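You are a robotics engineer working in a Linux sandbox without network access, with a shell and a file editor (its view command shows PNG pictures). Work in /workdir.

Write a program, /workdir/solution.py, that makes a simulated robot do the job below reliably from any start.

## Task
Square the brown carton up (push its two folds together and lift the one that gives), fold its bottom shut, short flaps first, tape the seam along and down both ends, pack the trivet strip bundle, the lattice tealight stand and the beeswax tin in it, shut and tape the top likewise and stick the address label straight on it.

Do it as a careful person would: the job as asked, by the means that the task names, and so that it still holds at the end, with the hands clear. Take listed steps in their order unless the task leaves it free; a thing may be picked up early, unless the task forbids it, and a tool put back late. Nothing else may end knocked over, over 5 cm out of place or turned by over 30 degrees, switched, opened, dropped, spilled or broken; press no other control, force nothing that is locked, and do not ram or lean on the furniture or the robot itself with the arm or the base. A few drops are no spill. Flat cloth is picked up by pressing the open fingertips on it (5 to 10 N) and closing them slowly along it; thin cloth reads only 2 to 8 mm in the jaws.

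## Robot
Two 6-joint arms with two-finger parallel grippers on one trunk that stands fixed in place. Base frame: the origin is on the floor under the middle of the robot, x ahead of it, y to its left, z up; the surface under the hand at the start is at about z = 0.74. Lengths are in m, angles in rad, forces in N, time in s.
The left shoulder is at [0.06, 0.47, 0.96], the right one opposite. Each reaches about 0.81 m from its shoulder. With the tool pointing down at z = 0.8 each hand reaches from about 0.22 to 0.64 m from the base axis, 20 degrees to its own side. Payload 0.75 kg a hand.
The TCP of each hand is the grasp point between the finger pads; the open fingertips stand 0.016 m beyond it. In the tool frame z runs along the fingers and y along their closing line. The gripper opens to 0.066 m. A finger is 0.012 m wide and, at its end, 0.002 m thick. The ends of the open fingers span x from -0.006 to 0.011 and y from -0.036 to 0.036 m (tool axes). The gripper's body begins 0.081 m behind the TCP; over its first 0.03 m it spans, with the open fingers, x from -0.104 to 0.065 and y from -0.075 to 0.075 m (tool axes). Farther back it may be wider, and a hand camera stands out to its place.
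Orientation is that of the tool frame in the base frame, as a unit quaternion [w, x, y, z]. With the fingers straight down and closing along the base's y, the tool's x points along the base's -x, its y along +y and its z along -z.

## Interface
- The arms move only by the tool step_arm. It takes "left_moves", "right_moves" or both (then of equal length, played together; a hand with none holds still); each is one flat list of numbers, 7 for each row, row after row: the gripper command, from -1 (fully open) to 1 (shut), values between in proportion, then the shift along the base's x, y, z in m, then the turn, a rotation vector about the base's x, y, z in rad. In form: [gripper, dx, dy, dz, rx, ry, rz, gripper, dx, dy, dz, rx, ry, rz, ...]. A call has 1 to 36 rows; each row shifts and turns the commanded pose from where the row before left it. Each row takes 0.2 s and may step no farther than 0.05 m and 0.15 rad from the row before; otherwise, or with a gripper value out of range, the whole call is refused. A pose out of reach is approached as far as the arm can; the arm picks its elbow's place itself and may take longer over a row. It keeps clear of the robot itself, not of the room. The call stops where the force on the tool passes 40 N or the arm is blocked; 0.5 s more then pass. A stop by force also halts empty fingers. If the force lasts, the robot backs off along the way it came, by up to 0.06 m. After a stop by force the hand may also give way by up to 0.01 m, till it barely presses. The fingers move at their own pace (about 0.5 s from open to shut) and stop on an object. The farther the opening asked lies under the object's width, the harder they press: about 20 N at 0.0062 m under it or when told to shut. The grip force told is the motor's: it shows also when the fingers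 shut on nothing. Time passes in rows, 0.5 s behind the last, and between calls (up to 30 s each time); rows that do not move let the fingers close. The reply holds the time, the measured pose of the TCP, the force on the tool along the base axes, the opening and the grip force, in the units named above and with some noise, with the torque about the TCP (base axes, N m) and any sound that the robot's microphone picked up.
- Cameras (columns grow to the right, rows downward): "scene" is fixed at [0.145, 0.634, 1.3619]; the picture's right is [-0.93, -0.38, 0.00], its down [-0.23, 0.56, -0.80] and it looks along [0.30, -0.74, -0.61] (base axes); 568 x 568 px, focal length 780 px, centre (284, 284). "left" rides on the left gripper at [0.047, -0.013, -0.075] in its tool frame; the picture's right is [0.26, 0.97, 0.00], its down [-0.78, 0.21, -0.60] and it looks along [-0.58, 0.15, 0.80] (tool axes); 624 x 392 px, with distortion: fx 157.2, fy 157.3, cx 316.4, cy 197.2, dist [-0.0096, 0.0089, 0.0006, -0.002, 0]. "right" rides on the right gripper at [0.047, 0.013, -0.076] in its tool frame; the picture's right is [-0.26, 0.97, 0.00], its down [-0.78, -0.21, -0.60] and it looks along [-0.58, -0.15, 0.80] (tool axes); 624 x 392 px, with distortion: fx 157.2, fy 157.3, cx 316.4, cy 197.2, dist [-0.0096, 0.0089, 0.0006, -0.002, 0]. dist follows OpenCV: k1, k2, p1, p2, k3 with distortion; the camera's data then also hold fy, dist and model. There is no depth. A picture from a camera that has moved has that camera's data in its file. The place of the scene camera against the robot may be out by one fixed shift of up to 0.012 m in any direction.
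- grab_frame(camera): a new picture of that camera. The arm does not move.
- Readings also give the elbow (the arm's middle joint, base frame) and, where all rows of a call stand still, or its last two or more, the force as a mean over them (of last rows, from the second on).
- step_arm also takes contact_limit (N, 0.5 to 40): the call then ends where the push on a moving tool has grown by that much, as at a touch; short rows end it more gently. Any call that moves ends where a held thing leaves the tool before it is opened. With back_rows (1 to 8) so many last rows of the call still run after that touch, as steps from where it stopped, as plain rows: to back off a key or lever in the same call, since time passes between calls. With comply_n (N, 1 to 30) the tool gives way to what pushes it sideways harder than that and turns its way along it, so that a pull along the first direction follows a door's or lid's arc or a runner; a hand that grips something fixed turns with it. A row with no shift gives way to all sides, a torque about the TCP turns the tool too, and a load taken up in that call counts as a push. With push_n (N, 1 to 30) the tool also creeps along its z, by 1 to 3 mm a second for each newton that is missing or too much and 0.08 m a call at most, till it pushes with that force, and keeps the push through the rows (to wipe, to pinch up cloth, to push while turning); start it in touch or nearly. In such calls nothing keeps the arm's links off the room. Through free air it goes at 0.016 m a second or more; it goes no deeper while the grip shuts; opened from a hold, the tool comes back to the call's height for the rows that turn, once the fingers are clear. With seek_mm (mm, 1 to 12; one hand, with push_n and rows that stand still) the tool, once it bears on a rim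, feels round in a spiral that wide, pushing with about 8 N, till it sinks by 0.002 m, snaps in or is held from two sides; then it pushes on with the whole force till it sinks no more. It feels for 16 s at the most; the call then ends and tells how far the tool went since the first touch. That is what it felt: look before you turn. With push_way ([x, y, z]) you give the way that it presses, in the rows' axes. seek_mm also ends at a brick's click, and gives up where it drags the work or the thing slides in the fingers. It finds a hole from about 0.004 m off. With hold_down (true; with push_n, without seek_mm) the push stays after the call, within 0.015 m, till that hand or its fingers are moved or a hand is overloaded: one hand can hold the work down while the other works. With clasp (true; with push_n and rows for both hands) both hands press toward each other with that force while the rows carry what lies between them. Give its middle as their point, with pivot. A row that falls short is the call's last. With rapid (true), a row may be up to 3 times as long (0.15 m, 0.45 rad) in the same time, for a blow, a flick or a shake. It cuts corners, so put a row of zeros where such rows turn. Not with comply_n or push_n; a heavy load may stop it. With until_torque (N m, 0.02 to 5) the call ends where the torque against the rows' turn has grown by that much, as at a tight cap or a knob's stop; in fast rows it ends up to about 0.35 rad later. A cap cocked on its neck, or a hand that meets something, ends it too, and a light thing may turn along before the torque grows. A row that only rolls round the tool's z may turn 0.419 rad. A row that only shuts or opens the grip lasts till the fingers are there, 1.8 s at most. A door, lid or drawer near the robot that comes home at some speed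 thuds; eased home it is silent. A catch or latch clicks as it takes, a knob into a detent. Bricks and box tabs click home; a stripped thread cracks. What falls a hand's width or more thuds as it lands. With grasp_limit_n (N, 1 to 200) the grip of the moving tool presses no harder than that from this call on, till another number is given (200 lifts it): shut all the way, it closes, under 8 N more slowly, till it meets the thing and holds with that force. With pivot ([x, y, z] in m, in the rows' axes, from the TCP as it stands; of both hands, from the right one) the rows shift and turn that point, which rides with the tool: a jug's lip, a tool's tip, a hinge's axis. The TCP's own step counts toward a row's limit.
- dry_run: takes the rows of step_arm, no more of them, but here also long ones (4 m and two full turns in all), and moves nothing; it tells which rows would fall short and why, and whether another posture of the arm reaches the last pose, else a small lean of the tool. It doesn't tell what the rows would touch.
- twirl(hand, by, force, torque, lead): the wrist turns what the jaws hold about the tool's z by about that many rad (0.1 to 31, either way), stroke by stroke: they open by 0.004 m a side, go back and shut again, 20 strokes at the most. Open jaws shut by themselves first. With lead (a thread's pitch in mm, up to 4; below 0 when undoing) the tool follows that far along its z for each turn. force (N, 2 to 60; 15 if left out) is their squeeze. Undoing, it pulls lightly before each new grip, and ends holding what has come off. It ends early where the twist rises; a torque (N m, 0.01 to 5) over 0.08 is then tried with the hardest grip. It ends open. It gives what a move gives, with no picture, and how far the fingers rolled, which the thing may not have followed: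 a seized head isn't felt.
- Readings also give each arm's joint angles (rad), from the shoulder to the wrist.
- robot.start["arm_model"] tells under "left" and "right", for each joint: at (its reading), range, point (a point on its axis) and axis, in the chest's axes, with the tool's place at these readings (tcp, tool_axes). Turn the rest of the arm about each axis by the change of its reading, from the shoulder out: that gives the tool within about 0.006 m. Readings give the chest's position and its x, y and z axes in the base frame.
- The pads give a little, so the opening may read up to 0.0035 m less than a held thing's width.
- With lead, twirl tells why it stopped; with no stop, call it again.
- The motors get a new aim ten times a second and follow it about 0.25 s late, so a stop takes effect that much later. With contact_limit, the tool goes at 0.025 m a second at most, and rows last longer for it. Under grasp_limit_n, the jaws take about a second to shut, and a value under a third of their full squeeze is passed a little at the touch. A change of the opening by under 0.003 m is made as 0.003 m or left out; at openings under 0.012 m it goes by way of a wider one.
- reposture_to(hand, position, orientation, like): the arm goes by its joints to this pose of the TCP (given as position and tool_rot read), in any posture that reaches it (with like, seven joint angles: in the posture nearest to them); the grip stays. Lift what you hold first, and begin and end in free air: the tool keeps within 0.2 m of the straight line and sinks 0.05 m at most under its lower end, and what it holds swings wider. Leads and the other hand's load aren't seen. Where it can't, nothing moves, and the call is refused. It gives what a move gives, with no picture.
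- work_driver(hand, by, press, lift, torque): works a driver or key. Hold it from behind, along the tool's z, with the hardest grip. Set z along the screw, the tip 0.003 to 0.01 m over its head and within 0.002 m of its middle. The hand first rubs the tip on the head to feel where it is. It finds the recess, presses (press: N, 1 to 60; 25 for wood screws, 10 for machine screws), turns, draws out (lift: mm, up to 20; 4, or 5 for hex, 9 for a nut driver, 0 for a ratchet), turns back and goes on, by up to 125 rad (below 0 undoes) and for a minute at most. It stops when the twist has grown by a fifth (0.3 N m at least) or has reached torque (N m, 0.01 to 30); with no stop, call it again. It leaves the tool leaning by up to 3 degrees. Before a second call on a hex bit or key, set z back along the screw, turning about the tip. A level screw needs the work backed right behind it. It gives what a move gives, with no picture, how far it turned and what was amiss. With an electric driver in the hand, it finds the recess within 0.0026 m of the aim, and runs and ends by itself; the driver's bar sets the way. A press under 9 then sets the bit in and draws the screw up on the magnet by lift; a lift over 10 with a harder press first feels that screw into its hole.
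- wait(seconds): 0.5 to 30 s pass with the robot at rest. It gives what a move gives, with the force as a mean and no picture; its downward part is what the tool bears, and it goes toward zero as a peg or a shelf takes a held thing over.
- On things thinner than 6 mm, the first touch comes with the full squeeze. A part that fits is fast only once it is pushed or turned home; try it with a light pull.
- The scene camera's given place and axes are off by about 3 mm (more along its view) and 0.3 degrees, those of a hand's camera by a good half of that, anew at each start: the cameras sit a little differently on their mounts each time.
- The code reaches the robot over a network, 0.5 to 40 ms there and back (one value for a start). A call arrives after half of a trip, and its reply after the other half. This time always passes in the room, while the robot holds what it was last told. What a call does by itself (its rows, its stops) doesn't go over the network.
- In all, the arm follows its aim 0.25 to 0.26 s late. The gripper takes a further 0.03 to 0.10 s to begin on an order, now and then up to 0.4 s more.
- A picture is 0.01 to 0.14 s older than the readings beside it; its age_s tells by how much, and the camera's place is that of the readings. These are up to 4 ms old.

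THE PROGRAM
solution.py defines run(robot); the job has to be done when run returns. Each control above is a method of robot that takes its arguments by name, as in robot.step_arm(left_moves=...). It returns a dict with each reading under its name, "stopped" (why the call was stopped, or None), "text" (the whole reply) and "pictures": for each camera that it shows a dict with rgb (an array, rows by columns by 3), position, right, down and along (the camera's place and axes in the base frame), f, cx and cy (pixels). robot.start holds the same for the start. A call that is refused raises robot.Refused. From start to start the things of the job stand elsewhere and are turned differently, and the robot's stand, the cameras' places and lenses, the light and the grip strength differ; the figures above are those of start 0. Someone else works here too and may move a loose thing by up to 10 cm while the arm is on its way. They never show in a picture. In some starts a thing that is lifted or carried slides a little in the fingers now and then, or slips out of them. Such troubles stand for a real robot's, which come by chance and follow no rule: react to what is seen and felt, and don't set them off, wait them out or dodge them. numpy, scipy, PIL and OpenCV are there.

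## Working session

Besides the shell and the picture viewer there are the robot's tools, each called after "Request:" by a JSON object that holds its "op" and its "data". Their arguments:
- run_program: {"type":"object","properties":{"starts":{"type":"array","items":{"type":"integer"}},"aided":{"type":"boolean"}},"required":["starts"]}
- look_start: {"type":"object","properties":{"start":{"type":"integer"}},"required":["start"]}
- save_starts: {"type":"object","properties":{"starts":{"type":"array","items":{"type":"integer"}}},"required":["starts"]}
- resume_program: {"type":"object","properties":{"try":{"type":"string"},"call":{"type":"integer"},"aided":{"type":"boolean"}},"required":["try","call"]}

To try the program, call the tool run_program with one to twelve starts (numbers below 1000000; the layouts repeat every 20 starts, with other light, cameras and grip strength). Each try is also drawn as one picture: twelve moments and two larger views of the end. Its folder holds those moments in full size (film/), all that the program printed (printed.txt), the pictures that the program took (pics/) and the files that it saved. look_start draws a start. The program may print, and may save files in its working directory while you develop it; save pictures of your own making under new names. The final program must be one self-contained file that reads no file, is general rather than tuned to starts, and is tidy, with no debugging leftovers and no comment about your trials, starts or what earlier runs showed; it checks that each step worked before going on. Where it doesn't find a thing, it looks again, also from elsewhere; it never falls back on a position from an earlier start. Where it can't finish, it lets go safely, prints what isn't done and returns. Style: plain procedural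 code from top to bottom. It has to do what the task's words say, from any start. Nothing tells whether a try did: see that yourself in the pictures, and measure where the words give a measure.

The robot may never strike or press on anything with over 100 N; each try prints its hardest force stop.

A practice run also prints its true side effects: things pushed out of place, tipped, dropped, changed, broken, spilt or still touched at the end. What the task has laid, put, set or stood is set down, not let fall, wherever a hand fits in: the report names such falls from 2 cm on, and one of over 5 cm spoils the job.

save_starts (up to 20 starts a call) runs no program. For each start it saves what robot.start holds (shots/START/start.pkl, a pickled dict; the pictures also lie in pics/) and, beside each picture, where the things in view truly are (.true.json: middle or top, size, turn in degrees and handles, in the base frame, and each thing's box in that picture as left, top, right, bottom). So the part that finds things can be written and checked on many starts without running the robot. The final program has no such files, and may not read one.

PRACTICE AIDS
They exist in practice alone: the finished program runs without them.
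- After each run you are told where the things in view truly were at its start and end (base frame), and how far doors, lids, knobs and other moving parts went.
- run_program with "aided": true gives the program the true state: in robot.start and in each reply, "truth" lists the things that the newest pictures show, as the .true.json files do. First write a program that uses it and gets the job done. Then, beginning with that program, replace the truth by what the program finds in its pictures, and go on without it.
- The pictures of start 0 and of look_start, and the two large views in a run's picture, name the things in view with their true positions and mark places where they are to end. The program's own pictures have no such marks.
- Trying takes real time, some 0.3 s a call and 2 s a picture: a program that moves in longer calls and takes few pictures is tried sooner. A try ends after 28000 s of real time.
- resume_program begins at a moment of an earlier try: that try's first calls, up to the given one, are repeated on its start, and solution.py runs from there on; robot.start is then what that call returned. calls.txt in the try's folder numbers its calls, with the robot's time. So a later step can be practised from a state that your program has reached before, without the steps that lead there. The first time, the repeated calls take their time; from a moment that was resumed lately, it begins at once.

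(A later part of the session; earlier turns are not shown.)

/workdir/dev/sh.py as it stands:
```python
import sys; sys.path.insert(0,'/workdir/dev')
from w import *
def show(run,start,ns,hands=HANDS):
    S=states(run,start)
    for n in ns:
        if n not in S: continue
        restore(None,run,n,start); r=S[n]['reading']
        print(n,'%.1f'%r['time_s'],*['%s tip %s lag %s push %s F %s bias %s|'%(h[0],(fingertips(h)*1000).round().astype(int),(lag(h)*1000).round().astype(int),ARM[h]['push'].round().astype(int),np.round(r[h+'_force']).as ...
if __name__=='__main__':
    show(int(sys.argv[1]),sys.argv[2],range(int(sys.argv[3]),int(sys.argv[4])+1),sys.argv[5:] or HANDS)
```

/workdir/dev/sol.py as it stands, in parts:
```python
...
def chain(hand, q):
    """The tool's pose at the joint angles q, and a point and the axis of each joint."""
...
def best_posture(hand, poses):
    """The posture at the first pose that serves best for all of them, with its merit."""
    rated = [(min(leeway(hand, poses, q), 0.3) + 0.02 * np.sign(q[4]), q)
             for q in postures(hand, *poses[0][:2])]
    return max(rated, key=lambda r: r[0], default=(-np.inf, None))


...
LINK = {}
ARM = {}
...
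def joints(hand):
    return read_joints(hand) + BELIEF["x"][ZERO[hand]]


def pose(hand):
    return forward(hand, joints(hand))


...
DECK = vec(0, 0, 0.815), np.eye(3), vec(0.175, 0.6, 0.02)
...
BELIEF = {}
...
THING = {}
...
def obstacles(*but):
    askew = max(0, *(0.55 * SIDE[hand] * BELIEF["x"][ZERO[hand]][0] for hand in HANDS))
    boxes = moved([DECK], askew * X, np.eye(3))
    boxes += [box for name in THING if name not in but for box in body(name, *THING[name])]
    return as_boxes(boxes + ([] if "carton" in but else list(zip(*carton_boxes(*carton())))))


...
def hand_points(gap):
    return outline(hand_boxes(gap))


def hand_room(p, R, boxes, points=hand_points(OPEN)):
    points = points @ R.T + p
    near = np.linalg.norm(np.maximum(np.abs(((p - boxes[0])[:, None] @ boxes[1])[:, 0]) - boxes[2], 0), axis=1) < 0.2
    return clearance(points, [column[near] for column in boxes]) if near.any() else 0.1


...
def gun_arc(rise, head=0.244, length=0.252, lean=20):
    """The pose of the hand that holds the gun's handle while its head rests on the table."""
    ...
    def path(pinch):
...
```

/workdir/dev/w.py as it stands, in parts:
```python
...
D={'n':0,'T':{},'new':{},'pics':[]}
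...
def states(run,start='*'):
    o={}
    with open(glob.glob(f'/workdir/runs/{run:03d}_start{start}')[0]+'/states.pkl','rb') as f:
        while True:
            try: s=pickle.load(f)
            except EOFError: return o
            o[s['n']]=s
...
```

Request:
{"op": "run_program", "data": {"starts": [25,48,49,35,51,52], "aided": true}}

```text
start 25: the program ran to its end; ended at 1499 s after 741 calls; force stops 0; side effects: none; picture: runs/098_start25/film.png
truly, at the start (base frame, m): brown carton middle [0.272, -0.1, 0.742], turned -79.0 degrees; trivet strip bundle middle [0.411, 0.157, 0.749], turned 84.0 degrees; brown carton inside top [0.228, -0.108, 0.813], turned -79.0 degrees; lattice tealight stand middle [0.438, 0.007, 0.76], turned 8.0 degrees; beeswax tin middle [0.339, 0.096, 0.75], turned -4.0 degrees; address label middle [0.526, 0.139, 0.815], turned -73.0 degrees; brown carton back top flap middle [0.382, -0.221, 0.751], turned to 0.0 degrees (shut 90.0, open 0.0); brown carton back wall middle [0.297, -0.237, 0.751], turned to 178.0 degrees (shut 90.0, open 0.0); brown carton right top flap middle [0.385, -0.256, 0.744], turned to -0.0 degrees (shut 90.0, open 0.0); brown carton right wall middle [0.304, -0.272, 0.744], turned to 2.0 degrees (shut 90.0, open 0.0); brown carton front top flap middle [0.357, -0.084, 0.742], turned to 0.0 degrees (shut 90.0, open 0.0); brown carton left top flap middle [0.346, -0.05, 0.748], turned to 0.0 degrees (shut 90.0, open 0.0); label feeder middle [0.551, 0.147, 0.777], turned -73.0 degrees; brown carton left wall middle [0.265, -0.065, 0.748], turned to 2.0 degrees (shut 90.0, open 0.0); brown carton back bottom flap middle [0.213, -0.253, 0.751], turned to 0.0 degrees (shut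 90.0, open 0.0); brown carton right bottom flap middle [0.223, -0.287, 0.744], turned to -0.0 degrees (shut 90.0, open 0.0)
truly, at the end (base frame, m): brown carton middle [0.388, -0.173, 0.792], turned -89.0 degrees; address label middle [0.342, -0.175, 0.845], turned 180.0 degrees; red tape gun middle [0.43, -0.54, 0.769], turned 25.0 degrees; brown carton right top flap middle [0.317, -0.246, 0.839], turned to 90.0 degrees (shut 90.0, open 0.0); brown carton right wall middle [0.318, -0.282, 0.792], turned to 89.3 degrees (shut 90.0, open 0.0); brown carton front top flap middle [0.353, -0.174, 0.843], turned to 90.3 degrees (shut 90.0, open 0.0); brown carton back top flap middle [0.28, -0.176, 0.843], turned to 90.3 degrees (shut 90.0, open 0.0); brown carton back wall middle [0.245, -0.177, 0.792], turned to 90.7 degrees (shut 90.0, open 0.0)
truly, parts that move: brown carton back top flap turns from 90 (shut) to 0 (open) degrees: 0 at the start, -91.7 to 90.4 on the way, 90.3 at the end; brown carton back wall turns from 90 (shut) to 0 (open) degrees: 178 at the start, 45 to 178 on the way, 90.7 at the end; brown carton right top flap turns from 90 (shut) to 0 (open) degrees: -0 at the start, -0 to 135.9 on the way, 90 at the end; brown carton right wall turns from 90 (shut) to 0 (open) degrees: 2 at the start, 2 to 135 on the way, 89.3 at the end; brown carton front top flap turns from 90 (shut) to 0 (open) degrees: 0 at the start, -102.3 to 90.4 on the way, 90.3 at the end; brown carton left top flap turns from 90 (shut) to 0 (open) degrees: 0 at the start, 0 to 139.7 on the way, 90 at the end; brown carton left wall turns from 90 (shut) to 0 (open) degrees: 2 at the start, 2 to 135 on the way, 89.3 at the end; brown carton back bottom flap turns from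 90 (shut) to 0 (open) degrees: 0 at the start, -1.1 to 90.3 on the way, 90 at the end

start 48: the program ran to its end; ended at 1515 s after 733 calls; force stops 0; side effects: none; picture: runs/098_start48/film.png
truly, at the start (base frame, m): brown carton middle [0.298, -0.205, 0.742], turned -87.0 degrees; trivet strip bundle middle [0.428, 0.003, 0.749], turned 106.0 degrees; brown carton inside top [0.253, -0.208, 0.813], turned -87.0 degrees; lattice tealight stand middle [0.494, -0.18, 0.76], turned 123.0 degrees; beeswax tin middle [0.302, 0.051, 0.75], turned -141.0 degrees; address label middle [0.527, 0.112, 0.815], turned -86.0 degrees; brown carton back top flap middle [0.392, -0.34, 0.751], turned to 0.0 degrees (shut 90.0, open 0.0); brown carton back wall middle [0.306, -0.345, 0.751], turned to 178.0 degrees (shut 90.0, open 0.0); brown carton front top flap middle [0.384, -0.2, 0.742], turned to 0.0 degrees (shut 90.0, open 0.0); brown carton left top flap middle [0.378, -0.165, 0.748], turned to 0.0 degrees (shut 90.0, open 0.0); leaflet middle [0.699, -0.241, 0.873], turned -92.0 degrees; brown carton left wall middle [0.296, -0.17, 0.748], turned to 2.0 degrees (shut 90.0, open 0.0); brown carton back bottom flap middle [0.22, -0.35, 0.751], turned to 0.0 degrees (shut 90.0, open 0.0); brown carton front bottom flap middle [0.212, -0.21, 0.742], turned to 0.0 degrees (shut 90.0, open 0.0); brown carton left bottom flap middle [0.214, -0.175, 0.748], turned to 0.0 degrees (shut 90.0, open 0.0); red tape gun middle [0.495, -0.643, 0.769], turned 3.0 degrees
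truly, at the end (base frame, m): brown carton middle [0.399, -0.172, 0.792], turned -89.0 degrees; address label middle [0.349, -0.174, 0.845], turned -179.0 degrees; brown carton right top flap middle [0.328, -0.246, 0.839], turned to 90.0 degrees (shut 90.0, open 0.0); brown carton right wall middle [0.329, -0.281, 0.792], turned to 89.5 degrees (shut 90.0, open 0.0); red tape gun middle [0.498, -0.646, 0.769], turned 4.0 degrees; brown carton front top flap middle [0.363, -0.173, 0.843], turned to 90.3 degrees (shut 90.0, open 0.0); brown carton back top flap middle [0.291, -0.176, 0.843], turned to 90.3 degrees (shut 90.0, open 0.0); brown carton back wall middle [0.255, -0.177, 0.792], turned to 90.5 degrees (shut 90.0, open 0.0); leaflet middle [0.699, -0.241, 0.873], turned -92.0 degrees; brown carton left top flap middle [0.325, -0.103, 0.839], turned to 90.0 degrees (shut 90.0, open 0.0)
truly, parts that move: brown carton back top flap turns from 90 (shut) to 0 (open) degrees: 0 at the start, -90.7 to 90.4 on the way, 90.3 at the end; brown carton back wall turns from 90 (shut) to 0 (open) degrees: 178 at the start, 45 to 178 on the way, 90.5 at the end; brown carton front top flap turns from 90 (shut) to 0 (open) degrees: 0 at the start, -101.2 to 90.5 on the way, 90.3 at the end; brown carton left top flap turns from 90 (shut) to 0 (open) degrees: 0 at the start, 0 to 139.9 on the way, 90 at the end; brown carton left wall turns from 90 (shut) to 0 (open) degrees: 2 at the start, 2 to 135 on the way, 89.5 at the end; brown carton back bottom flap turns from 90 (shut) to 0 (open) degrees: 0 at the start, -1.5 to 90.3 on the way, 90 at the end; brown carton front bottom flap turns from 90 (shut) to 0 (open) degrees: 0 at the start, -1.5 to 90.4 on the way, 90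 at the end; brown carton left bottom flap turns from 90 (shut) to 0 (open) degrees: 0 at the start, 0 to 139.7 on the way, 89.7 at the end

start 49: the program ran to its end; ended at 1479 s after 730 calls; force stops 0; side effects: none; picture: runs/098_start49/film.png
truly, at the start (base frame, m): brown carton middle [0.385, -0.15, 0.742], turned -90.0 degrees; trivet strip bundle middle [0.339, 0.181, 0.749], turned 65.0 degrees; brown carton inside top [0.34, -0.15, 0.813], turned -90.0 degrees; lattice tealight stand middle [0.52, 0.0, 0.76], turned -12.0 degrees; beeswax tin middle [0.32, 0.062, 0.75], turned -178.0 degrees; address label middle [0.49, 0.15, 0.815], turned -90.0 degrees; label feeder middle [0.516, 0.15, 0.777], turned -90.0 degrees; brown carton back wall middle [0.385, -0.29, 0.751], turned to 178.0 degrees (shut 90.0, open 0.0); brown carton back bottom flap middle [0.299, -0.29, 0.751], turned to 0.0 degrees (shut 90.0, open 0.0); brown carton front bottom flap middle [0.299, -0.15, 0.742], turned to 0.0 degrees (shut 90.0, open 0.0); brown carton left wall middle [0.385, -0.115, 0.748], turned to 2.0 degrees (shut 90.0, open 0.0); brown carton left bottom flap middle [0.303, -0.115, 0.748], turned to 0.0 degrees (shut 90.0, open 0.0); brown carton back top flap middle [0.471, -0.29, 0.751], turned to 0.0 degrees (shut 90.0, open 0.0); brown carton front top flap middle [0.471, -0.15, 0.742], turned to 0.0 degrees (shut 90.0, open 0.0); brown carton left top flap middle [0.467, -0.115, 0.748], turned to 0.0 degrees (shut 90.0, open 0.0); leaflet middle [0.704, -0.22, 0.873], turned -90.0 degrees
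truly, at the end (base frame, m): brown carton middle [0.391, -0.171, 0.792], turned -87.0 degrees; address label middle [0.342, -0.174, 0.845], turned -177.0 degrees; red tape gun middle [0.427, -0.553, 0.769], turned 10.0 degrees; brown carton right top flap middle [0.322, -0.247, 0.839], turned to 90.0 degrees (shut 90.0, open 0.0); brown carton right wall middle [0.324, -0.282, 0.792], turned to 89.1 degrees (shut 90.0, open 0.0); brown carton front top flap middle [0.355, -0.173, 0.843], turned to 90.3 degrees (shut 90.0, open 0.0); brown carton back top flap middle [0.283, -0.178, 0.843], turned to 90.3 degrees (shut 90.0, open 0.0); brown carton back wall middle [0.247, -0.18, 0.792], turned to 90.9 degrees (shut 90.0, open 0.0); brown carton left top flap middle [0.316, -0.105, 0.839], turned to 90.0 degrees (shut 90.0, open 0.0); leaflet middle [0.704, -0.22, 0.873], turned -90.0 degrees
truly, parts that move: brown carton back wall turns from 90 (shut) to 0 (open) degrees: 178 at the start, 45 to 178 on the way, 90.9 at the end; brown carton back bottom flap turns from 90 (shut) to 0 (open) degrees: 0 at the start, -0.3 to 90.3 on the way, 90 at the end; brown carton front bottom flap turns from 90 (shut) to 0 (open) degrees: 0 at the start, -1.3 to 90.4 on the way, 90 at the end; brown carton left wall turns from 90 (shut) to 0 (open) degrees: 2 at the start, 2 to 135 on the way, 89.1 at the end; brown carton left bottom flap turns from 90 (shut) to 0 (open) degrees: 0 at the start, 0 to 139.9 on the way, 89.7 at the end; brown carton back top flap turns from 90 (shut) to 0 (open) degrees: 0 at the start, -91 to 90.4 on the way, 90.3 at the end; brown carton front top flap turns from 90 (shut) to 0 (open) degrees: 0 at the start, -99.7 to 90.3 on the way, 90.3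 at the end; brown carton left top flap turns from 90 (shut) to 0 (open) degrees: 0 at the start, 0 to 139 on the way, 90 at the end

start 35: the program ran to its end; ended at 1630 s after 836 calls; force stops 0; side effects: none; picture: runs/098_start35/film.png
truly, at the start (base frame, m): brown carton middle [0.34, -0.105, 0.742], turned -87.0 degrees; trivet strip bundle middle [0.396, 0.238, 0.749], turned 41.0 degrees; brown carton inside top [0.295, -0.108, 0.813], turned -87.0 degrees; lattice tealight stand middle [0.342, 0.079, 0.76], turned 33.0 degrees; beeswax tin middle [0.599, 0.096, 0.75], turned 4.0 degrees; address label middle [0.54, 0.242, 0.815], turned -106.0 degrees; brown carton left wall middle [0.338, -0.07, 0.748], turned to 2.0 degrees (shut 90.0, open 0.0); brown carton left top flap middle [0.42, -0.066, 0.748], turned to 0.0 degrees (shut 90.0, open 0.0); brown carton left bottom flap middle [0.255, -0.074, 0.748], turned to 0.0 degrees (shut 90.0, open 0.0); brown carton front top flap middle [0.426, -0.101, 0.742], turned to 0.0 degrees (shut 90.0, open 0.0); brown carton front bottom flap middle [0.253, -0.11, 0.742], turned to 0.0 degrees (shut 90.0, open 0.0); brown carton back wall middle [0.347, -0.245, 0.751], turned to 178.0 degrees (shut 90.0, open 0.0); brown carton back top flap middle [0.433, -0.241, 0.751], turned to 0.0 degrees (shut 90.0, open 0.0); brown carton back bottom flap middle [0.261, -0.249, 0.751], turned to 0.0 degrees (shut 90.0, open 0.0); brown carton right wall middle [0.349, -0.28, 0.744], turned to 2.0 degrees (shut 90.0, open 0.0); brown carton right top flap middle [0.431, -0.276, 0.744], turned to -0.0 degrees (shut 90.0, open 0.0)
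truly, at the end (base frame, m): brown carton middle [0.403, -0.187, 0.792], turned -90.0 degrees; address label middle [0.358, -0.187, 0.845], turned 179.0 degrees; brown carton right top flap middle [0.33, -0.259, 0.839], turned to 90.0 degrees (shut 90.0, open 0.0); brown carton right wall middle [0.33, -0.294, 0.792], turned to 89.1 degrees (shut 90.0, open 0.0); red tape gun middle [0.583, -0.499, 0.769], turned 5.0 degrees; brown carton front top flap middle [0.367, -0.187, 0.843], turned to 90.3 degrees (shut 90.0, open 0.0); brown carton back top flap middle [0.295, -0.188, 0.843], turned to 90.3 degrees (shut 90.0, open 0.0); brown carton back wall middle [0.259, -0.188, 0.792], turned to 90.9 degrees (shut 90.0, open 0.0); brown carton left top flap middle [0.332, -0.116, 0.839], turned to 90.0 degrees (shut 90.0, open 0.0); brown carton front bottom flap middle [0.367, -0.187, 0.742], turned to 90.0 degrees (shut 90.0, open 0.0); brown carton back bottom flap middle [0.295, -0.188, 0.742], turned to 90.0 degrees (shut 90.0, open 0.0)
truly, parts that move: brown carton left wall turns from 90 (shut) to 0 (open) degrees: 2 at the start, 2 to 135 on the way, 89.1 at the end; brown carton left top flap turns from 90 (shut) to 0 (open) degrees: 0 at the start, 0 to 140.3 on the way, 90 at the end; brown carton left bottom flap turns from 90 (shut) to 0 (open) degrees: 0 at the start, 0 to 139.6 on the way, 89.7 at the end; brown carton front top flap turns from 90 (shut) to 0 (open) degrees: 0 at the start, -102.4 to 90.4 on the way, 90.3 at the end; brown carton front bottom flap turns from 90 (shut) to 0 (open) degrees: 0 at the start, -1.1 to 90.4 on the way, 90 at the end; brown carton back wall turns from 90 (shut) to 0 (open) degrees: 178 at the start, 45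 to 178 on the way, 90.9 at the end; brown carton back top flap turns from 90 (shut) to 0 (open) degrees: 0 at the start, -88.1 to 90.4 on the way, 90.3 at the end; brown carton back bottom flap turns from 90 (shut) to 0 (open) degrees: 0 at the start, 0 to 90.4 on the way, 90 at the end

start 51: the program ran to its end; ended at 847 s after 390 calls; force stops 4, the hardest at 66 N; side effects: none; picture: runs/098_start51/film.png
truly, at the start (base frame, m): brown carton middle [0.345, -0.19, 0.742], turned -86.0 degrees; trivet strip bundle middle [0.393, 0.028, 0.749], turned -1.0 degrees; brown carton inside top [0.301, -0.193, 0.813], turned -86.0 degrees; lattice tealight stand middle [0.525, 0.011, 0.76], turned -13.0 degrees; beeswax tin middle [0.447, -0.048, 0.75], turned -91.0 degrees; address label middle [0.572, 0.135, 0.815], turned -100.0 degrees; brown carton back top flap middle [0.441, -0.324, 0.751], turned to 0.0 degrees (shut 90.0, open 0.0); brown carton back wall middle [0.354, -0.33, 0.751], turned to 178.0 degrees (shut 90.0, open 0.0); red tape gun middle [0.442, -0.574, 0.769], turned 7.0 degrees; brown carton back bottom flap middle [0.268, -0.336, 0.751], turned to 0.0 degrees (shut 90.0, open 0.0); brown carton front top flap middle [0.431, -0.185, 0.742], turned to 0.0 degrees (shut 90.0, open 0.0); brown carton left top flap middle [0.425, -0.15, 0.748], turned to 0.0 degrees (shut 90.0, open 0.0); leaflet middle [0.754, -0.325, 0.873], turned -90.0 degrees; brown carton left wall middle [0.343, -0.155, 0.748], turned to 2.0 degrees (shut 90.0, open 0.0); brown carton front bottom flap middle [0.259, -0.196, 0.742], turned to 0.0 degrees (shut 90.0, open 0.0); brown carton left bottom flap middle [0.26, -0.161, 0.748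], turned to 0.0 degrees (shut 90.0, open 0.0)
truly, at the end (base frame, m): brown carton middle [0.4, -0.169, 0.861], turned 92.0 degrees; trivet strip bundle middle [0.386, 0.06, 0.749], turned 136.0 degrees; brown carton inside top [0.328, -0.172, 0.906], turned 92.0 degrees; lattice tealight stand middle [0.506, 0.001, 0.76], turned -44.0 degrees; beeswax tin middle [0.259, 0.038, 0.75], turned -1.0 degrees; address label middle [0.572, 0.135, 0.815], turned -100.0 degrees; brown carton right bottom flap middle [0.324, -0.099, 0.908], turned to 90.0 degrees (shut 90.0, open 0.0); brown carton left bottom flap middle [0.332, -0.241, 0.908], turned to 90.0 degrees (shut 90.0, open 0.0); brown carton right wall middle [0.323, -0.063, 0.861], turned to 88.1 degrees (shut 90.0, open 0.0); brown carton left wall middle [0.332, -0.277, 0.861], turned to 88.1 degrees (shut 90.0, open 0.0); brown carton front bottom flap middle [0.364, -0.171, 0.912], turned to 90.3 degrees (shut 90.0, open 0.0); brown carton back bottom flap middle [0.292, -0.169, 0.912], turned to 90.3 degrees (shut 90.0, open 0.0); brown carton right top flap middle [0.323, -0.063, 0.779], turned to 0.0 degrees (shut 90.0, open 0.0); brown carton back wall middle [0.256, -0.171, 0.861], turned to 91.9 degrees (shut 90.0, open 0.0); red tape gun middle [0.296, -0.432, 0.769], turned -114.0 degrees; leaflet middle [0.754, -0.325, 0.873], turned -90.0 degrees
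truly, parts that move: brown carton back top flap turns from 90 (shut) to 0 (open) degrees: 0 at the start, -0.4 to 1.9 on the way, -0.4 at the end; brown carton back wall turns from 90 (shut) to 0 (open) degrees: 178 at the start, 45 to 178 on the way, 91.9 at the end; brown carton back bottom flap turns from 90 (shut) to 0 (open) degrees: 0 at the start, -0.4 to 90.4 on the way, 90.3 at the end; brown carton front top flap turns from 90 (shut) to 0 (open) degrees: 0 at the start, -1.3 to 1.6 on the way, 1.1 at the end; brown carton left top flap turns from 90 (shut) to 0 (open) degrees: 0 at the start, 0 to 1.5 on the way, 1.5 at the end; brown carton left wall turns from 90 (shut) to 0 (open) degrees: 2 at the start, 2 to 135 on the way, 88.1 at the end; brown carton front bottom flap turns from 90 (shut) to 0 (open) degrees: 0 at the start, -1.4 to 90.4 on the way, 90.3 at the end; brown carton left bottom flap turns from 90 (shut) to 0 (open) degrees: 0 at the start, 0 to 139.9 on the way, 90 at the end

start 52: the program ran to its end; ended at 1427 s after 718 calls; force stops 0; side effects: none; picture: runs/098_start52/film.png
truly, at the start (base frame, m): trivet strip bundle middle [0.266, 0.237, 0.749], turned 9.0 degrees; brown carton inside top [0.321, -0.133, 0.813], turned -100.0 degrees; lattice tealight stand middle [0.446, 0.078, 0.76], turned -22.0 degrees; beeswax tin middle [0.318, 0.063, 0.75], turned 94.0 degrees; address label middle [0.44, 0.2, 0.815], turned -90.0 degrees; brown carton back wall middle [0.341, -0.279, 0.751], turned to 178.0 degrees (shut 90.0, open 0.0); brown carton left wall middle [0.37, -0.106, 0.748], turned to 2.0 degrees (shut 90.0, open 0.0); brown carton front top flap middle [0.45, -0.156, 0.742],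 turned to 0.0 degrees (shut 90.0, open 0.0); brown carton back top flap middle [0.426, -0.294, 0.751], turned to 0.0 degrees (shut 90.0, open 0.0); brown carton left top flap middle [0.452, -0.12, 0.748], turned to 0.0 degrees (shut 90.0, open 0.0); brown carton front bottom flap middle [0.279, -0.126, 0.742], turned to 0.0 degrees (shut 90.0, open 0.0); brown carton back bottom flap middle [0.256, -0.264, 0.751], turned to 0.0 degrees (shut 90.0, open 0.0); brown carton left bottom flap middle [0.289, -0.092, 0.748], turned to 0.0 degrees (shut 90.0, open 0.0); leaflet middle [0.654, -0.17, 0.873], turned -90.0 degrees; label feeder middle [0.466, 0.2, 0.777], turned -90.0 degrees; red tape gun middle [0.369, -0.506, 0.769], turned 10.0 degrees
truly, at the end (base frame, m): brown carton middle [0.392, -0.172, 0.792], turned -88.0 degrees; address label middle [0.347, -0.174, 0.845], turned -179.0 degrees; red tape gun middle [0.381, -0.505, 0.769], turned 11.0 degrees; brown carton right top flap middle [0.322, -0.247, 0.839], turned to 90.0 degrees (shut 90.0, open 0.0); brown carton right wall middle [0.323, -0.282, 0.792], turned to 89.2 degrees (shut 90.0, open 0.0); brown carton front top flap middle [0.356, -0.173, 0.843], turned to 90.3 degrees (shut 90.0, open 0.0); brown carton back top flap middle [0.284, -0.177, 0.843], turned to 90.3 degrees (shut 90.0, open 0.0); brown carton back wall middle [0.248, -0.178, 0.792], turned to 90.8 degrees (shut 90.0, open 0.0); brown carton left top flap middle [0.318, -0.104, 0.839], turned to 90.0 degrees (shut 90.0, open 0.0); leaflet middle [0.654, -0.17, 0.873], turned -90.0 degrees
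truly, parts that move: brown carton back wall turns from 90 (shut) to 0 (open) degrees: 178 at the start, 45 to 178 on the way, 90.8 at the end; brown carton left wall turns from 90 (shut) to 0 (open) degrees: 2 at the start, 2 to 135 on the way, 89.2 at the end; brown carton front top flap turns from 90 (shut) to 0 (open) degrees: 0 at the start, -100 to 90.4 on the way, 90.3 at the end; brown carton back top flap turns from 90 (shut) to 0 (open) degrees: 0 at the start, -90 to 90.4 on the way, 90.3 at the end; brown carton left top flap turns from 90 (shut) to 0 (open) degrees: 0 at the start, 0 to 140 on the way, 90 at the end; brown carton front bottom flap turns from 90 (shut) to 0 (open) degrees: 0 at the start, -1.1 to 90.4 on the way, 90 at the end; brown carton back bottom flap turns from 90 (shut) to 0 (open) degrees: 0 at the start, -1 to 90.3 on the way, 90 at the end; brown carton left bottom flap turns from 90 (shut) to 0 (open) degrees: 0 at the start, 0 to 139.7 on the way, 89.7 at the end
```

```bash
cd /workdir; dev/s 98; dev/f 98 51 | tail -50
```

```text
098_start25 39 marks; last: stick_label call 733 t 1487.1
098_start35 40 marks; last: stick_label call 828 t 1619.5
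098_start48 41 marks; last: stick_label call 725 t 1503.8
    turn_carton n=167 (0.333 -0.166 0.862) yaw -180 c 91 f 1 0 -0 -0 -1 92 -2 91 | err -0 2 1 a 0.3 c -0 f5=84 f7=84
    approach n=171 (0.330 -0.168 0.861) yaw -180 c 91 f 1 1 0 -0 -0 92 -1 90 | err -3 -0 -0 a 0.2 c 0 f5=84 f7=84
    roll_over n=349 (0.316 -0.171 0.814) yaw -90 c 90 f 1 0 -1 0 90 90 90 90 | err -6 1 0 a 0.4 c 0
098_start49 37 marks; last: stick_label call 722 t 1467.0
098_start51 18 marks; last: search_for:gun call 378 t 821.1
     STOP 73 step_arm stopped in row 2 (left hand): the held thing left the tool; the commanded pose is now the measured one []
     put left stand from [0.523 0.004 0.78 ] to [ 0.502 -0.003 0.78 ] LOST
    MARK search_for:stand call 87 t 199.2
    turn_carton n=212 (0.332 -0.170 0.862) yaw -179 c 91 f 2 1 0 0 -1 94 -0 92 | err 1 -0 0 a 0.1 c -1 f5=84 f7=84
    approach n=216 (0.332 -0.170 0.861) yaw -179 c 91 f 2 1 0 0 -1 93 -0 91 | err 0 -0 -1 a 0.2 c -0 f5=84 f7=84
     heard 275 snap, thud
     STOP 275 step_arm stopped in row 6 (right hand): the held thing left the tool; the commanded pose is now the measured one []
    Trying again, as a move was cut short (stopped in row 6 (right hand): the held thing left the tool; the commanded pose is now the measured one).
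     RETRY at call 275 [('tape_half', 1958), ('tape_down', 1919), ('go', 333), ('play', 323), ('follow', 297), ('send', 266)]
    MARK search_for:gun call 297 t 638.5
     STOP 301 step_arm stopped in row 3 (right hand): the force on the tool passed its limit at 66 N (the readings are from after the stop); the commanded pose is now the measured one []
    Trying again, as a move was cut short (stopped in row 3 (right hand): the force on the tool passed its limit at 66 N (the readings are from after the stop); the commanded pose is now the measured one).
     RETRY at call 301 [('recover', 2220), ('fetch_gun', 1859), ('take_gun', 1834), ('go', 333), ('play', 323), ('follow', 297), ('send', 266)]
    MARK search_for:gun call 323 t 699.2
     STOP 330 step_arm stopped in row 3 (right hand): the force on the tool passed its limit at 40 N (the readings are from after the stop); the commanded pose is now the measured one []
    Trying again, as a move was cut short (stopped in row 3 (right hand): the force on the tool passed its limit at 40 N (the readings are from after the stop); the commanded pose is now the measured one).
     RETRY at call 330 [('recover', 2220), ('fetch_gun', 1859), ('take_gun', 1834), ('go', 333), ('play', 323), ('follow', 297), ('send', 266)]
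    MARK search_for:gun call 352 t 760.8
     STOP 356 step_arm stopped in row 3 (right hand): the force on the tool passed its limit at 60 N (the readings are from after the stop); the commanded pose is now the measured one []
    Trying again, as a move was cut short (stopped in row 3 (right hand): the force on the tool passed its limit at 60 N (the readings are from after the stop); the commanded pose is now the measured one).
     RETRY at call 356 [('recover', 2220), ('fetch_gun', 1859), ('take_gun', 1834), ('go', 333), ('play', 323), ('follow', 297), ('send', 266)]
    MARK search_for:gun call 378 t 821.1
     STOP 382 step_arm stopped in row 3 (right hand): the force on the tool passed its limit at 50 N (the readings are from after the stop); the commanded pose is now the measured one []
    Stopped, as a move was cut short (stopped in row 3 (right hand): the force on the tool passed its limit at 50 N (the readings are from after the stop); the commanded pose is now the measured one). Not done: tape the bottom, turn t
     RETRY at call 382 [('tape_seam', 2264), ('insist', 2232), ('recover', 2220), ('fetch_gun', 1859), ('take_gun', 1834), ('go', 333), ('play', 323), ('follow', 297), ('send', 266)]
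098_start52 37 marks; last: stick_label call 710 t 1416.0
    turn_carton n=149 (0.332 -0.157 0.862) yaw -179 c 90 f 1 1 -0 -1 -1 91 -0 85 | err 1 1 0 a 0.4 c -0 f5=84
    approach n=153 (0.331 -0.158 0.861) yaw -179 c 91 f 1 1 0 -0 -1 90 -0 85 | err -0 0 -1 a 0.3 c 0 f5=84
 long 5 1 [[5 3 -0] [-1 -3 0]]
 long 11 7 [[7 3 -1] [-1 -3 -0]]
 long 16 13 [[7 5 -2] [-0 -3 1]]
 long 22 19 [[8 4 -2] [0 -4 0]]
 long 28 23 [[9 7 -3] [1 -5 0]]
 long 34 31 [[9 6 -4] [0 -5 -1]]
 long 39 38 [[10 6 -5] [-0 -5 -1]]
 long 45 45 [[9 6 -6] [0 -6 -2]]
 long 55 54 [[9 5 -1] [-0 -5 -0]]
 long 70 68 [[10 2 4] [-1 -1 1]]
 long 85 85 [[7 1 2] [-1 -1 1]]
 long 96 86 [[3 -2 10] [0 2 8]]
MARK crease_long_flaps call 235 t 513.3
approach n=239 0.332 -0.170 0.861 yaw -179 c 90 f 1 1 0 1 54 86 53 87 | err -0 2 0 a 0.3 c 0
turn_carton n=247 0.318 -0.170 0.862 yaw 92 c 88 f 1 1 0 0 53 86 53 87 | err 0 0 0 a 0.3 c 0
MARK turn_carton call 247 t 539.6
hold_flaps n=251 0.318 -0.170 0.861 yaw 92 c 88 f 1 1 0 0 53 85 52 88 | err -0 0 -1 a 0.3 c 0
hold_flaps n=256 0.320 -0.170 0.860 yaw 92 c 88 f 1 1 0 0 90 90 90 90 | err 1 1 -1 a 0.3 c 0
gun n=264 h [-7 -2 17] swing -8 twist -1 err [-7 1 -1]
gun n=268 h [-8 0 19] swing -8 twist -1 err [-1 -1 -3]
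 heard 271 rip
 heard 273 rip rip rip
 heard 275 snap thud
 STOP 275 step_arm stopped in row 6 right hand: the held thing left the tool; the commanded pose is now the measured one []
Trying again as a move was cut short stopped in row 6 right hand: the held thing left the tool; the commanded pose is now the measured one.
 RETRY at call 275 ['tape_half' 1958 'tape_down' 1919 'go' 333 'play' 323 'follow' 297 'send' 266]
look_from_above n=286 0.320 -0.172 0.861 yaw 92 c 88 f 1 1 0 1 90 90 90 90 | err 1 -0 -1 a 0.2 c 0
MARK search_for:gun call 297 t 638.5
 found gun [0.299 -0.34 0 ] -113 truly [0.299 -0.34 0.769] -114 0
 STOP 301 step_arm stopped in row 3 right hand: the force on the tool passed its limit at 66 N the readings are from after the stop; the commanded pose is now the measure
Trying again as a move was cut short stopped in row 3 right hand: the force on the tool passed its limit at 66 N the readings are from after the stop; the commanded pose 
 RETRY at call 301 ['recover' 2220 'fetch_gun' 1859 'take_gun' 1834 'go' 333 'play' 323 'follow' 297 'send' 266]
look_from_above n=312 0.320 -0.172 0.861 yaw 92 c 88 f 1 1 0 1 90 89 90 90 | err 1 -0 -1 a 0.2 c 0
MARK search_for:gun call 323 t 699.2
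 found gun [0.3 -0.34 0 ] -113 truly [0.3 -0.34 0.769] -114 0
 STOP 330 step_arm stopped in row 3 right hand: the force on the tool passed its limit at 40 N the readings are from after the stop; the commanded pose is now the measure
Trying again as a move was cut short stopped in row 3 right hand: the force on the tool passed its limit at 40 N the readings are from after the stop; the commanded pose 
 RETRY at call 330 ['recover' 2220 'fetch_gun' 1859 'take_gun' 1834 'go' 333 'play' 323 'follow' 297 'send' 266]
look_from_above n=341 0.320 -0.172 0.861 yaw 92 c 88 f 1 1 0 2 89 89 90 90 | err 0 -0 -1 a 0.1 c 0
MARK search_for:gun call 352 t 760.8
 found gun [0.299 -0.34 0 ] -113 truly [0.3 -0.34 0.769] -114 0
 STOP 356 step_arm stopped in row 3 right hand: the force on the tool passed its limit at 60 N the readings are from after the stop; the commanded pose is now the measure
Trying again as a move was cut short stopped in row 3 right hand: the force on the tool passed its limit at 60 N the readings are from after the stop; the commanded pose 
 RETRY at call 356 ['recover' 2220 'fetch_gun' 1859 'take_gun' 1834 'go' 333 'play' 323 'follow' 297 'send' 266]
look_from_above n=367 0.320 -0.172 0.861 yaw 92 c 88 f 1 1 0 2 89 89 90 89 | err 0 -0 -1 a 0.2 c 0
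MARK search_for:gun call 378 t 821.1
 found gun [0.304 -0.341 0 ] -113 truly [0.304 -0.341 0.769] -115 0
 STOP 382 step_arm stopped in row 3 right hand: the force on the tool passed its limit at 50 N the readings are from after the stop; the commanded pose is now the measure
Stopped as a move was cut short stopped in row 3 right hand: the force on the tool passed its limit at 50 N the readings are from after the stop; the commanded pose is no
 RETRY at call 382 ['tape_seam' 2264 'insist' 2232 'recover' 2220 'fetch_gun' 1859 'take_gun' 1834 'go' 333 'play' 323 'follow' 297 'send' 266]
```

View /workdir/runs/098_start51/film.png

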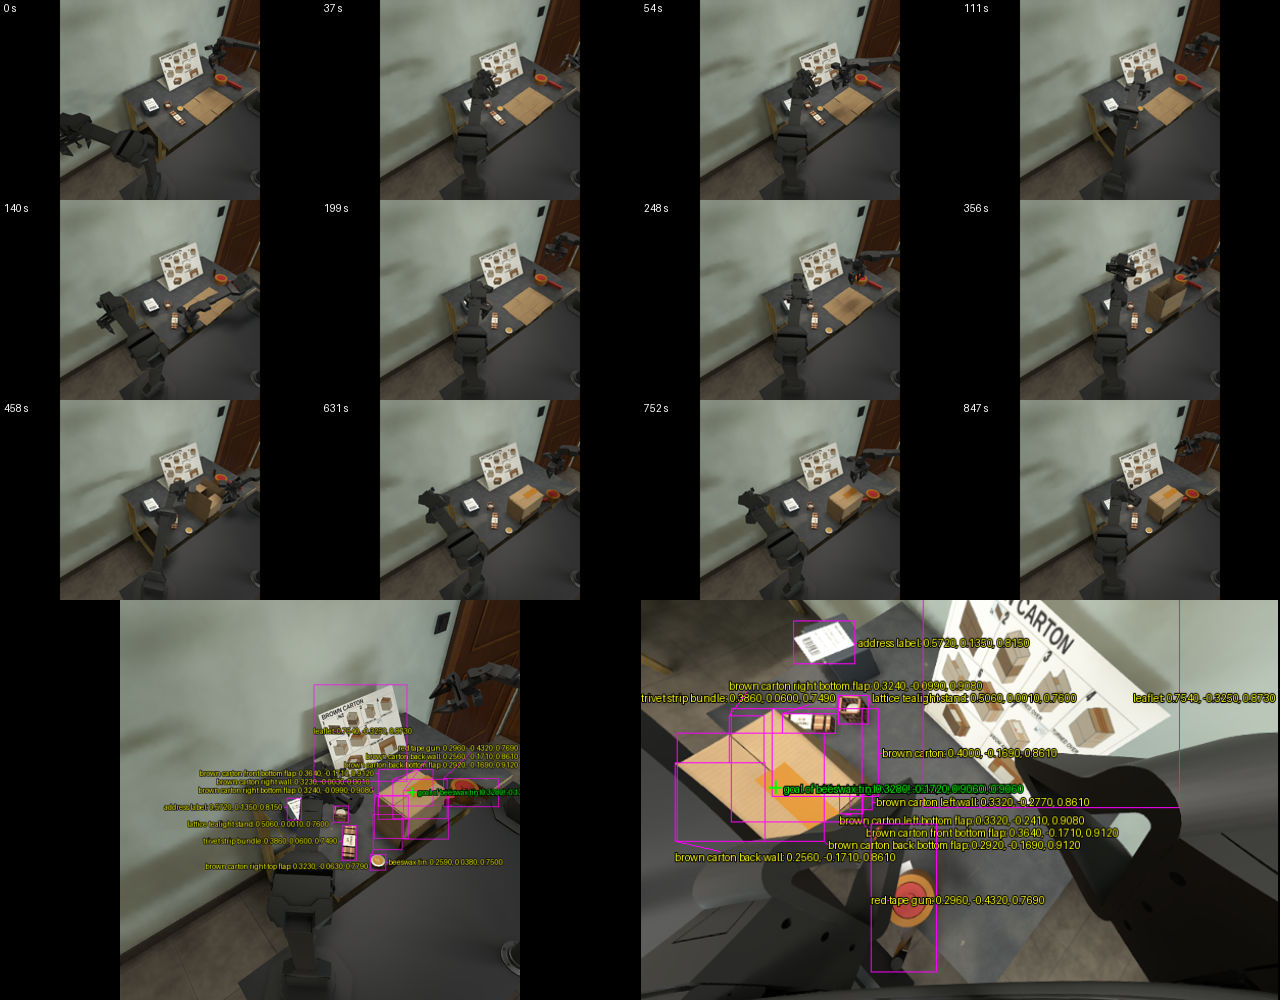

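```bash
cd /workdir && python3 dev/sh.py 98 51 297 303 right; cat > /tmp/t5.py <<'EOF'
import sys; sys.path.insert(0,'/workdir/dev')
from w import *
S=states(98,51)
for n in (299,300,301,329,330):
    s=S[n]; BELIEF.update(s['BELIEF']); ARM.update(s['ARM']); THING.update(s['THING']); LINK['reading']=s['reading']; D['T']=s['T']
    p,R=pose('right'); print(n,p.round(3),'z',R[:,2].round(2),'x',R[:,0].round(2),'aim',ARM['right']['p'].round(3),joints('right').round(2),s['reading']['right_force'],s['reading']['right_elbow'],s['reading'].get('text','')[:200])
    print('  room',hand_room(p,R,obstacles('gun'),hand_points(0.05)),chain('right',joints('right'))[2].round(3).tolist())
print(obstacles('gun')[0][0],DECK)
for lean in (20,0,35,-20,-35):
    L=[gun_arc(rise, 0.244 - 0.0015 * rise, lean=np.interp(rise, (20, 70), (lean, 20))) for rise in range(0, 73, 4)]
    print(lean,[round(1000*hand_room(*a,obstacles('gun'),hand_points(0.05))) for a in L[::2]],best_posture('right',L))
EOF
python3 /tmp/t5.py; grep -n "def hand_boxes" -A22 dev/sol.py; grep -n "^DECK" dev/sol.py; sed -n 295,304p runs/098_start51/calls.txt | cut -c1-200
```

```text
297 638.5 r tip [ 495 -370 1136] lag [-2  0 -5] push [0 0 0] F [-6  2 -2] bias [ 2  1 -9]|
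298 648.6 r tip [ 310 -324  859] lag [5 0 3] push [0 0 0] F [ 4 -1 -2] bias [ 2  1 -9]|
299 648.6 r tip [ 310 -324  859] lag [5 0 3] push [0 0 0] F [ 4 -1 -2] bias [3 0 0]|
300 650.7 r tip [ 306 -324  798] lag [1 0 2] push [0 0 0] F [2 1 4] bias [3 0 0]|
301 652.5 r tip [ 311 -327  765] lag [ 6 -2  9] push [0 0 0] F [-1  1  5] bias [3 2 2]|
302 654.1 r tip [ 309 -327  764] lag [-2  0  0] push [0 0 0] F [ 2  0 -7] bias [3 2 2]|
303 654.9 r tip [ 309 -327  764] lag [-2  0  0] push [0 0 0] F [ 2  0 -6] bias [3 2 2]|
299 [ 0.307 -0.333  0.872] z [ 0.23  0.53 -0.82] x [0.33 0.75 0.57] aim [ 0.302 -0.333  0.869] [ 0.16 -0.16  2.6   1.03  0.6   1.3 ] [4.3, -0.8, -2.3] [0.0711, -0.4679, 1.266] time_s: 648.6
left_position: [0.4891, 0.3947, 1.0896]
left_tool_rot: [0.132, 0.894, -0.28, 0.324]
left_force: [1.7, 0.1, 0.5]
left_moment: [-0.03, -0.01, -0.02]
left_finger_gap: 0.066
left_grip_force:
  room 0.024336027009256765 [[0.06, -0.47, 0.96], [0.06, -0.47, 0.96], [0.071, -0.468, 1.266], [0.198, -0.448, 1.112], [0.262, -0.438, 1.036], [0.284, -0.386, 0.954]]
300 [ 0.302 -0.333  0.811] z [ 0.22  0.53 -0.82] x [0.31 0.76 0.58] aim [ 0.301 -0.333  0.809] [0.16 0.1  2.66 1.53 0.51 0.69] [1.9, 1.3, 3.8] [0.1481, -0.456, 1.253] time_s: 650.7
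left_position: [0.4889, 0.3947, 1.0896]
left_tool_rot: [0.132, 0.894, -0.28, 0.324]
left_force: [1.8, -0.2, 0.4]
left_moment: [-0.02, 0.0, 0.0]
left_finger_gap: 0.066
left_grip_force: 0.
  room 0.024773523350804204 [[0.06, -0.47, 0.96], [0.06, -0.47, 0.96], [0.148, -0.456, 1.253], [0.221, -0.445, 1.067], [0.258, -0.439, 0.974], [0.28, -0.386, 0.892]]
301 [ 0.307 -0.335  0.778] z [ 0.24  0.52 -0.82] x [0.33 0.75 0.58] aim [ 0.301 -0.333  0.769] [0.15 0.26 2.66 1.85 0.52 0.35] [-0.7, 0.8, 4.7] [0.1942, -0.449, 1.234] time_s: 652.5
left_position: [0.4889, 0.3947, 1.0896]
left_tool_rot: [0.131, 0.894, -0.28, 0.325]
left_force: [-1.3, -0.7, -1.2]
left_moment: [0.01, -0.1, 0.04]
left_finger_gap: 0.066
left_grip_force:
  room 0.026925037072967707 [[0.06, -0.47, 0.96], [0.06, -0.47, 0.96], [0.194, -0.449, 1.234], [0.237, -0.442, 1.039], [0.258, -0.439, 0.941], [0.283, -0.387, 0.86]]
329 [ 0.302 -0.332  0.809] z [ 0.22  0.53 -0.82] x [0.32 0.75 0.57] aim [ 0.303 -0.333  0.809] [0.16 0.1  2.66 1.54 0.51 0.69] [4.9, 0.2, -4.0] [0.1489, -0.455, 1.2521] time_s: 713.3
left_position: [0.4868, 0.3986, 1.0897]
left_tool_rot: [0.131, 0.893, -0.28, 0.327]
left_force: [0.3, 0.0, 0.4]
left_moment: [0.01, -0.01, -0.08]
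left_finger_gap: 0.066
left_grip_force: 
  room 0.023947725468065926 [[0.06, -0.47, 0.96], [0.06, -0.47, 0.96], [0.149, -0.456, 1.252], [0.221, -0.444, 1.066], [0.257, -0.438, 0.973], [0.279, -0.385, 0.891]]
330 [ 0.304 -0.333  0.778] z [ 0.24  0.52 -0.82] x [0.32 0.75 0.58] aim [ 0.303 -0.333  0.769] [0.16 0.26 2.66 1.85 0.52 0.35] [0.9, 0.3, 5.6] [0.1942, -0.4479, 1.2338] time_s: 714.8
left_position: [0.4868, 0.3986, 1.0897]
left_tool_rot: [0.131, 0.893, -0.28, 0.327]
left_force: [0.5, 0.1, 0.3]
left_moment: [0.04, 0.07, -0.07]
left_finger_gap: 0.066
left_grip_force: 0
  room 0.025230821014784827 [[0.06, -0.47, 0.96], [0.06, -0.47, 0.96], [0.193, -0.448, 1.234], [0.236, -0.441, 1.039], [0.257, -0.438, 0.941], [0.28, -0.385, 0.859]]
[0.0009 0.     0.815 ] (array([0.   , 0.   , 0.815]), array([[1., 0., 0.],
       [0., 1., 0.],
       [0., 0., 1.]]), array([0.175, 0.6  , 0.02 ]))
20 [-2, -2, -2, -1, 8, 30, 53, 76, 99, 121] (np.float64(0.1870353990637574), array([ 0.6381,  0.4149,  2.1631, -0.2267,  0.8803,  2.783 ]))
0 [0, -1, -2, 1, 12, 31, 52, 75, 99, 121] (np.float64(0.32), array([0.5135, 0.269 , 2.3805, 0.    , 0.4921, 2.4858]))
35 [-1, -2, -2, -1, 7, 28, 53, 76, 99, 121] (np.float64(0.15205705353122487), array([ 0.6621,  0.4624,  2.105 , -0.2514,  0.9784,  2.8179]))
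-20 [9, 0, 13, 12, 16, 29, 50, 75, 99, 121] (np.float64(0.19982204176337726), array([0.3299, 0.2279, 2.5643, 1.1724, 0.2798, 1.1751]))
-35 [26, 16, 11, 12, 17, 28, 50, 74, 98, 121] (np.float64(0.32), array([0.1571, 0.3065, 2.6566, 1.8769, 0.5353, 0.2996]))
536:def hand_boxes(gap):
537-    """The fingers and the body of a gripper, in its tool's axes."""
538-    fingers = [(vec(0.002, s * (gap / 2 + thickness - 0.001), z), vec(width, thickness, length))
539-               for s in (1, -1) for z, length, width, thickness in FINGER]
540-    return [(middle, np.eye(3), half) for middle, half in fingers + BODY]
541-
542-
543-def moved(boxes, p, R):
544-    return [(p + R @ middle, R @ axes, half) for middle, axes, half in boxes]
545-
546-
547-def robot_boxes(picture):
548-    """The parts of the robot that may hide something in a picture."""
549-    boxes = [DECK]
550-    for hand in HANDS:
551-        p, R, points, _ = chain(hand, picture["joints"][hand] + BELIEF["x"][ZERO[hand]])
552-        parts = picture["parts"][hand]
553-        boxes += moved(parts[:-len(BODY)] if hand == picture["name"] else parts, p, R)
554-        for a, b in ((points[1], points[2]), (points[2], points[4])):
555-            half = vec(0.04, 0.045, np.linalg.norm(b - a) / 2 + 0.02)
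556-            boxes.append(((a + b) / 2, frame(b - a, Z + 0.01 * X), half))
557-    return as_boxes(boxes)
558-
529:DECK = vec(0, 0, 0.815), np.eye(3), vec(0.175, 0.6, 0.02)
295 636.7 s step_arm
296 636.7 s grab_frame
297 638.5 s step_arm
298 648.6 s step_arm
299 648.6 s grab_frame
300 650.7 s step_arm
301 652.5 s step_arm
302 654.1 s step_arm
303 654.9 s step_arm
304 657.0 s step_arm
```

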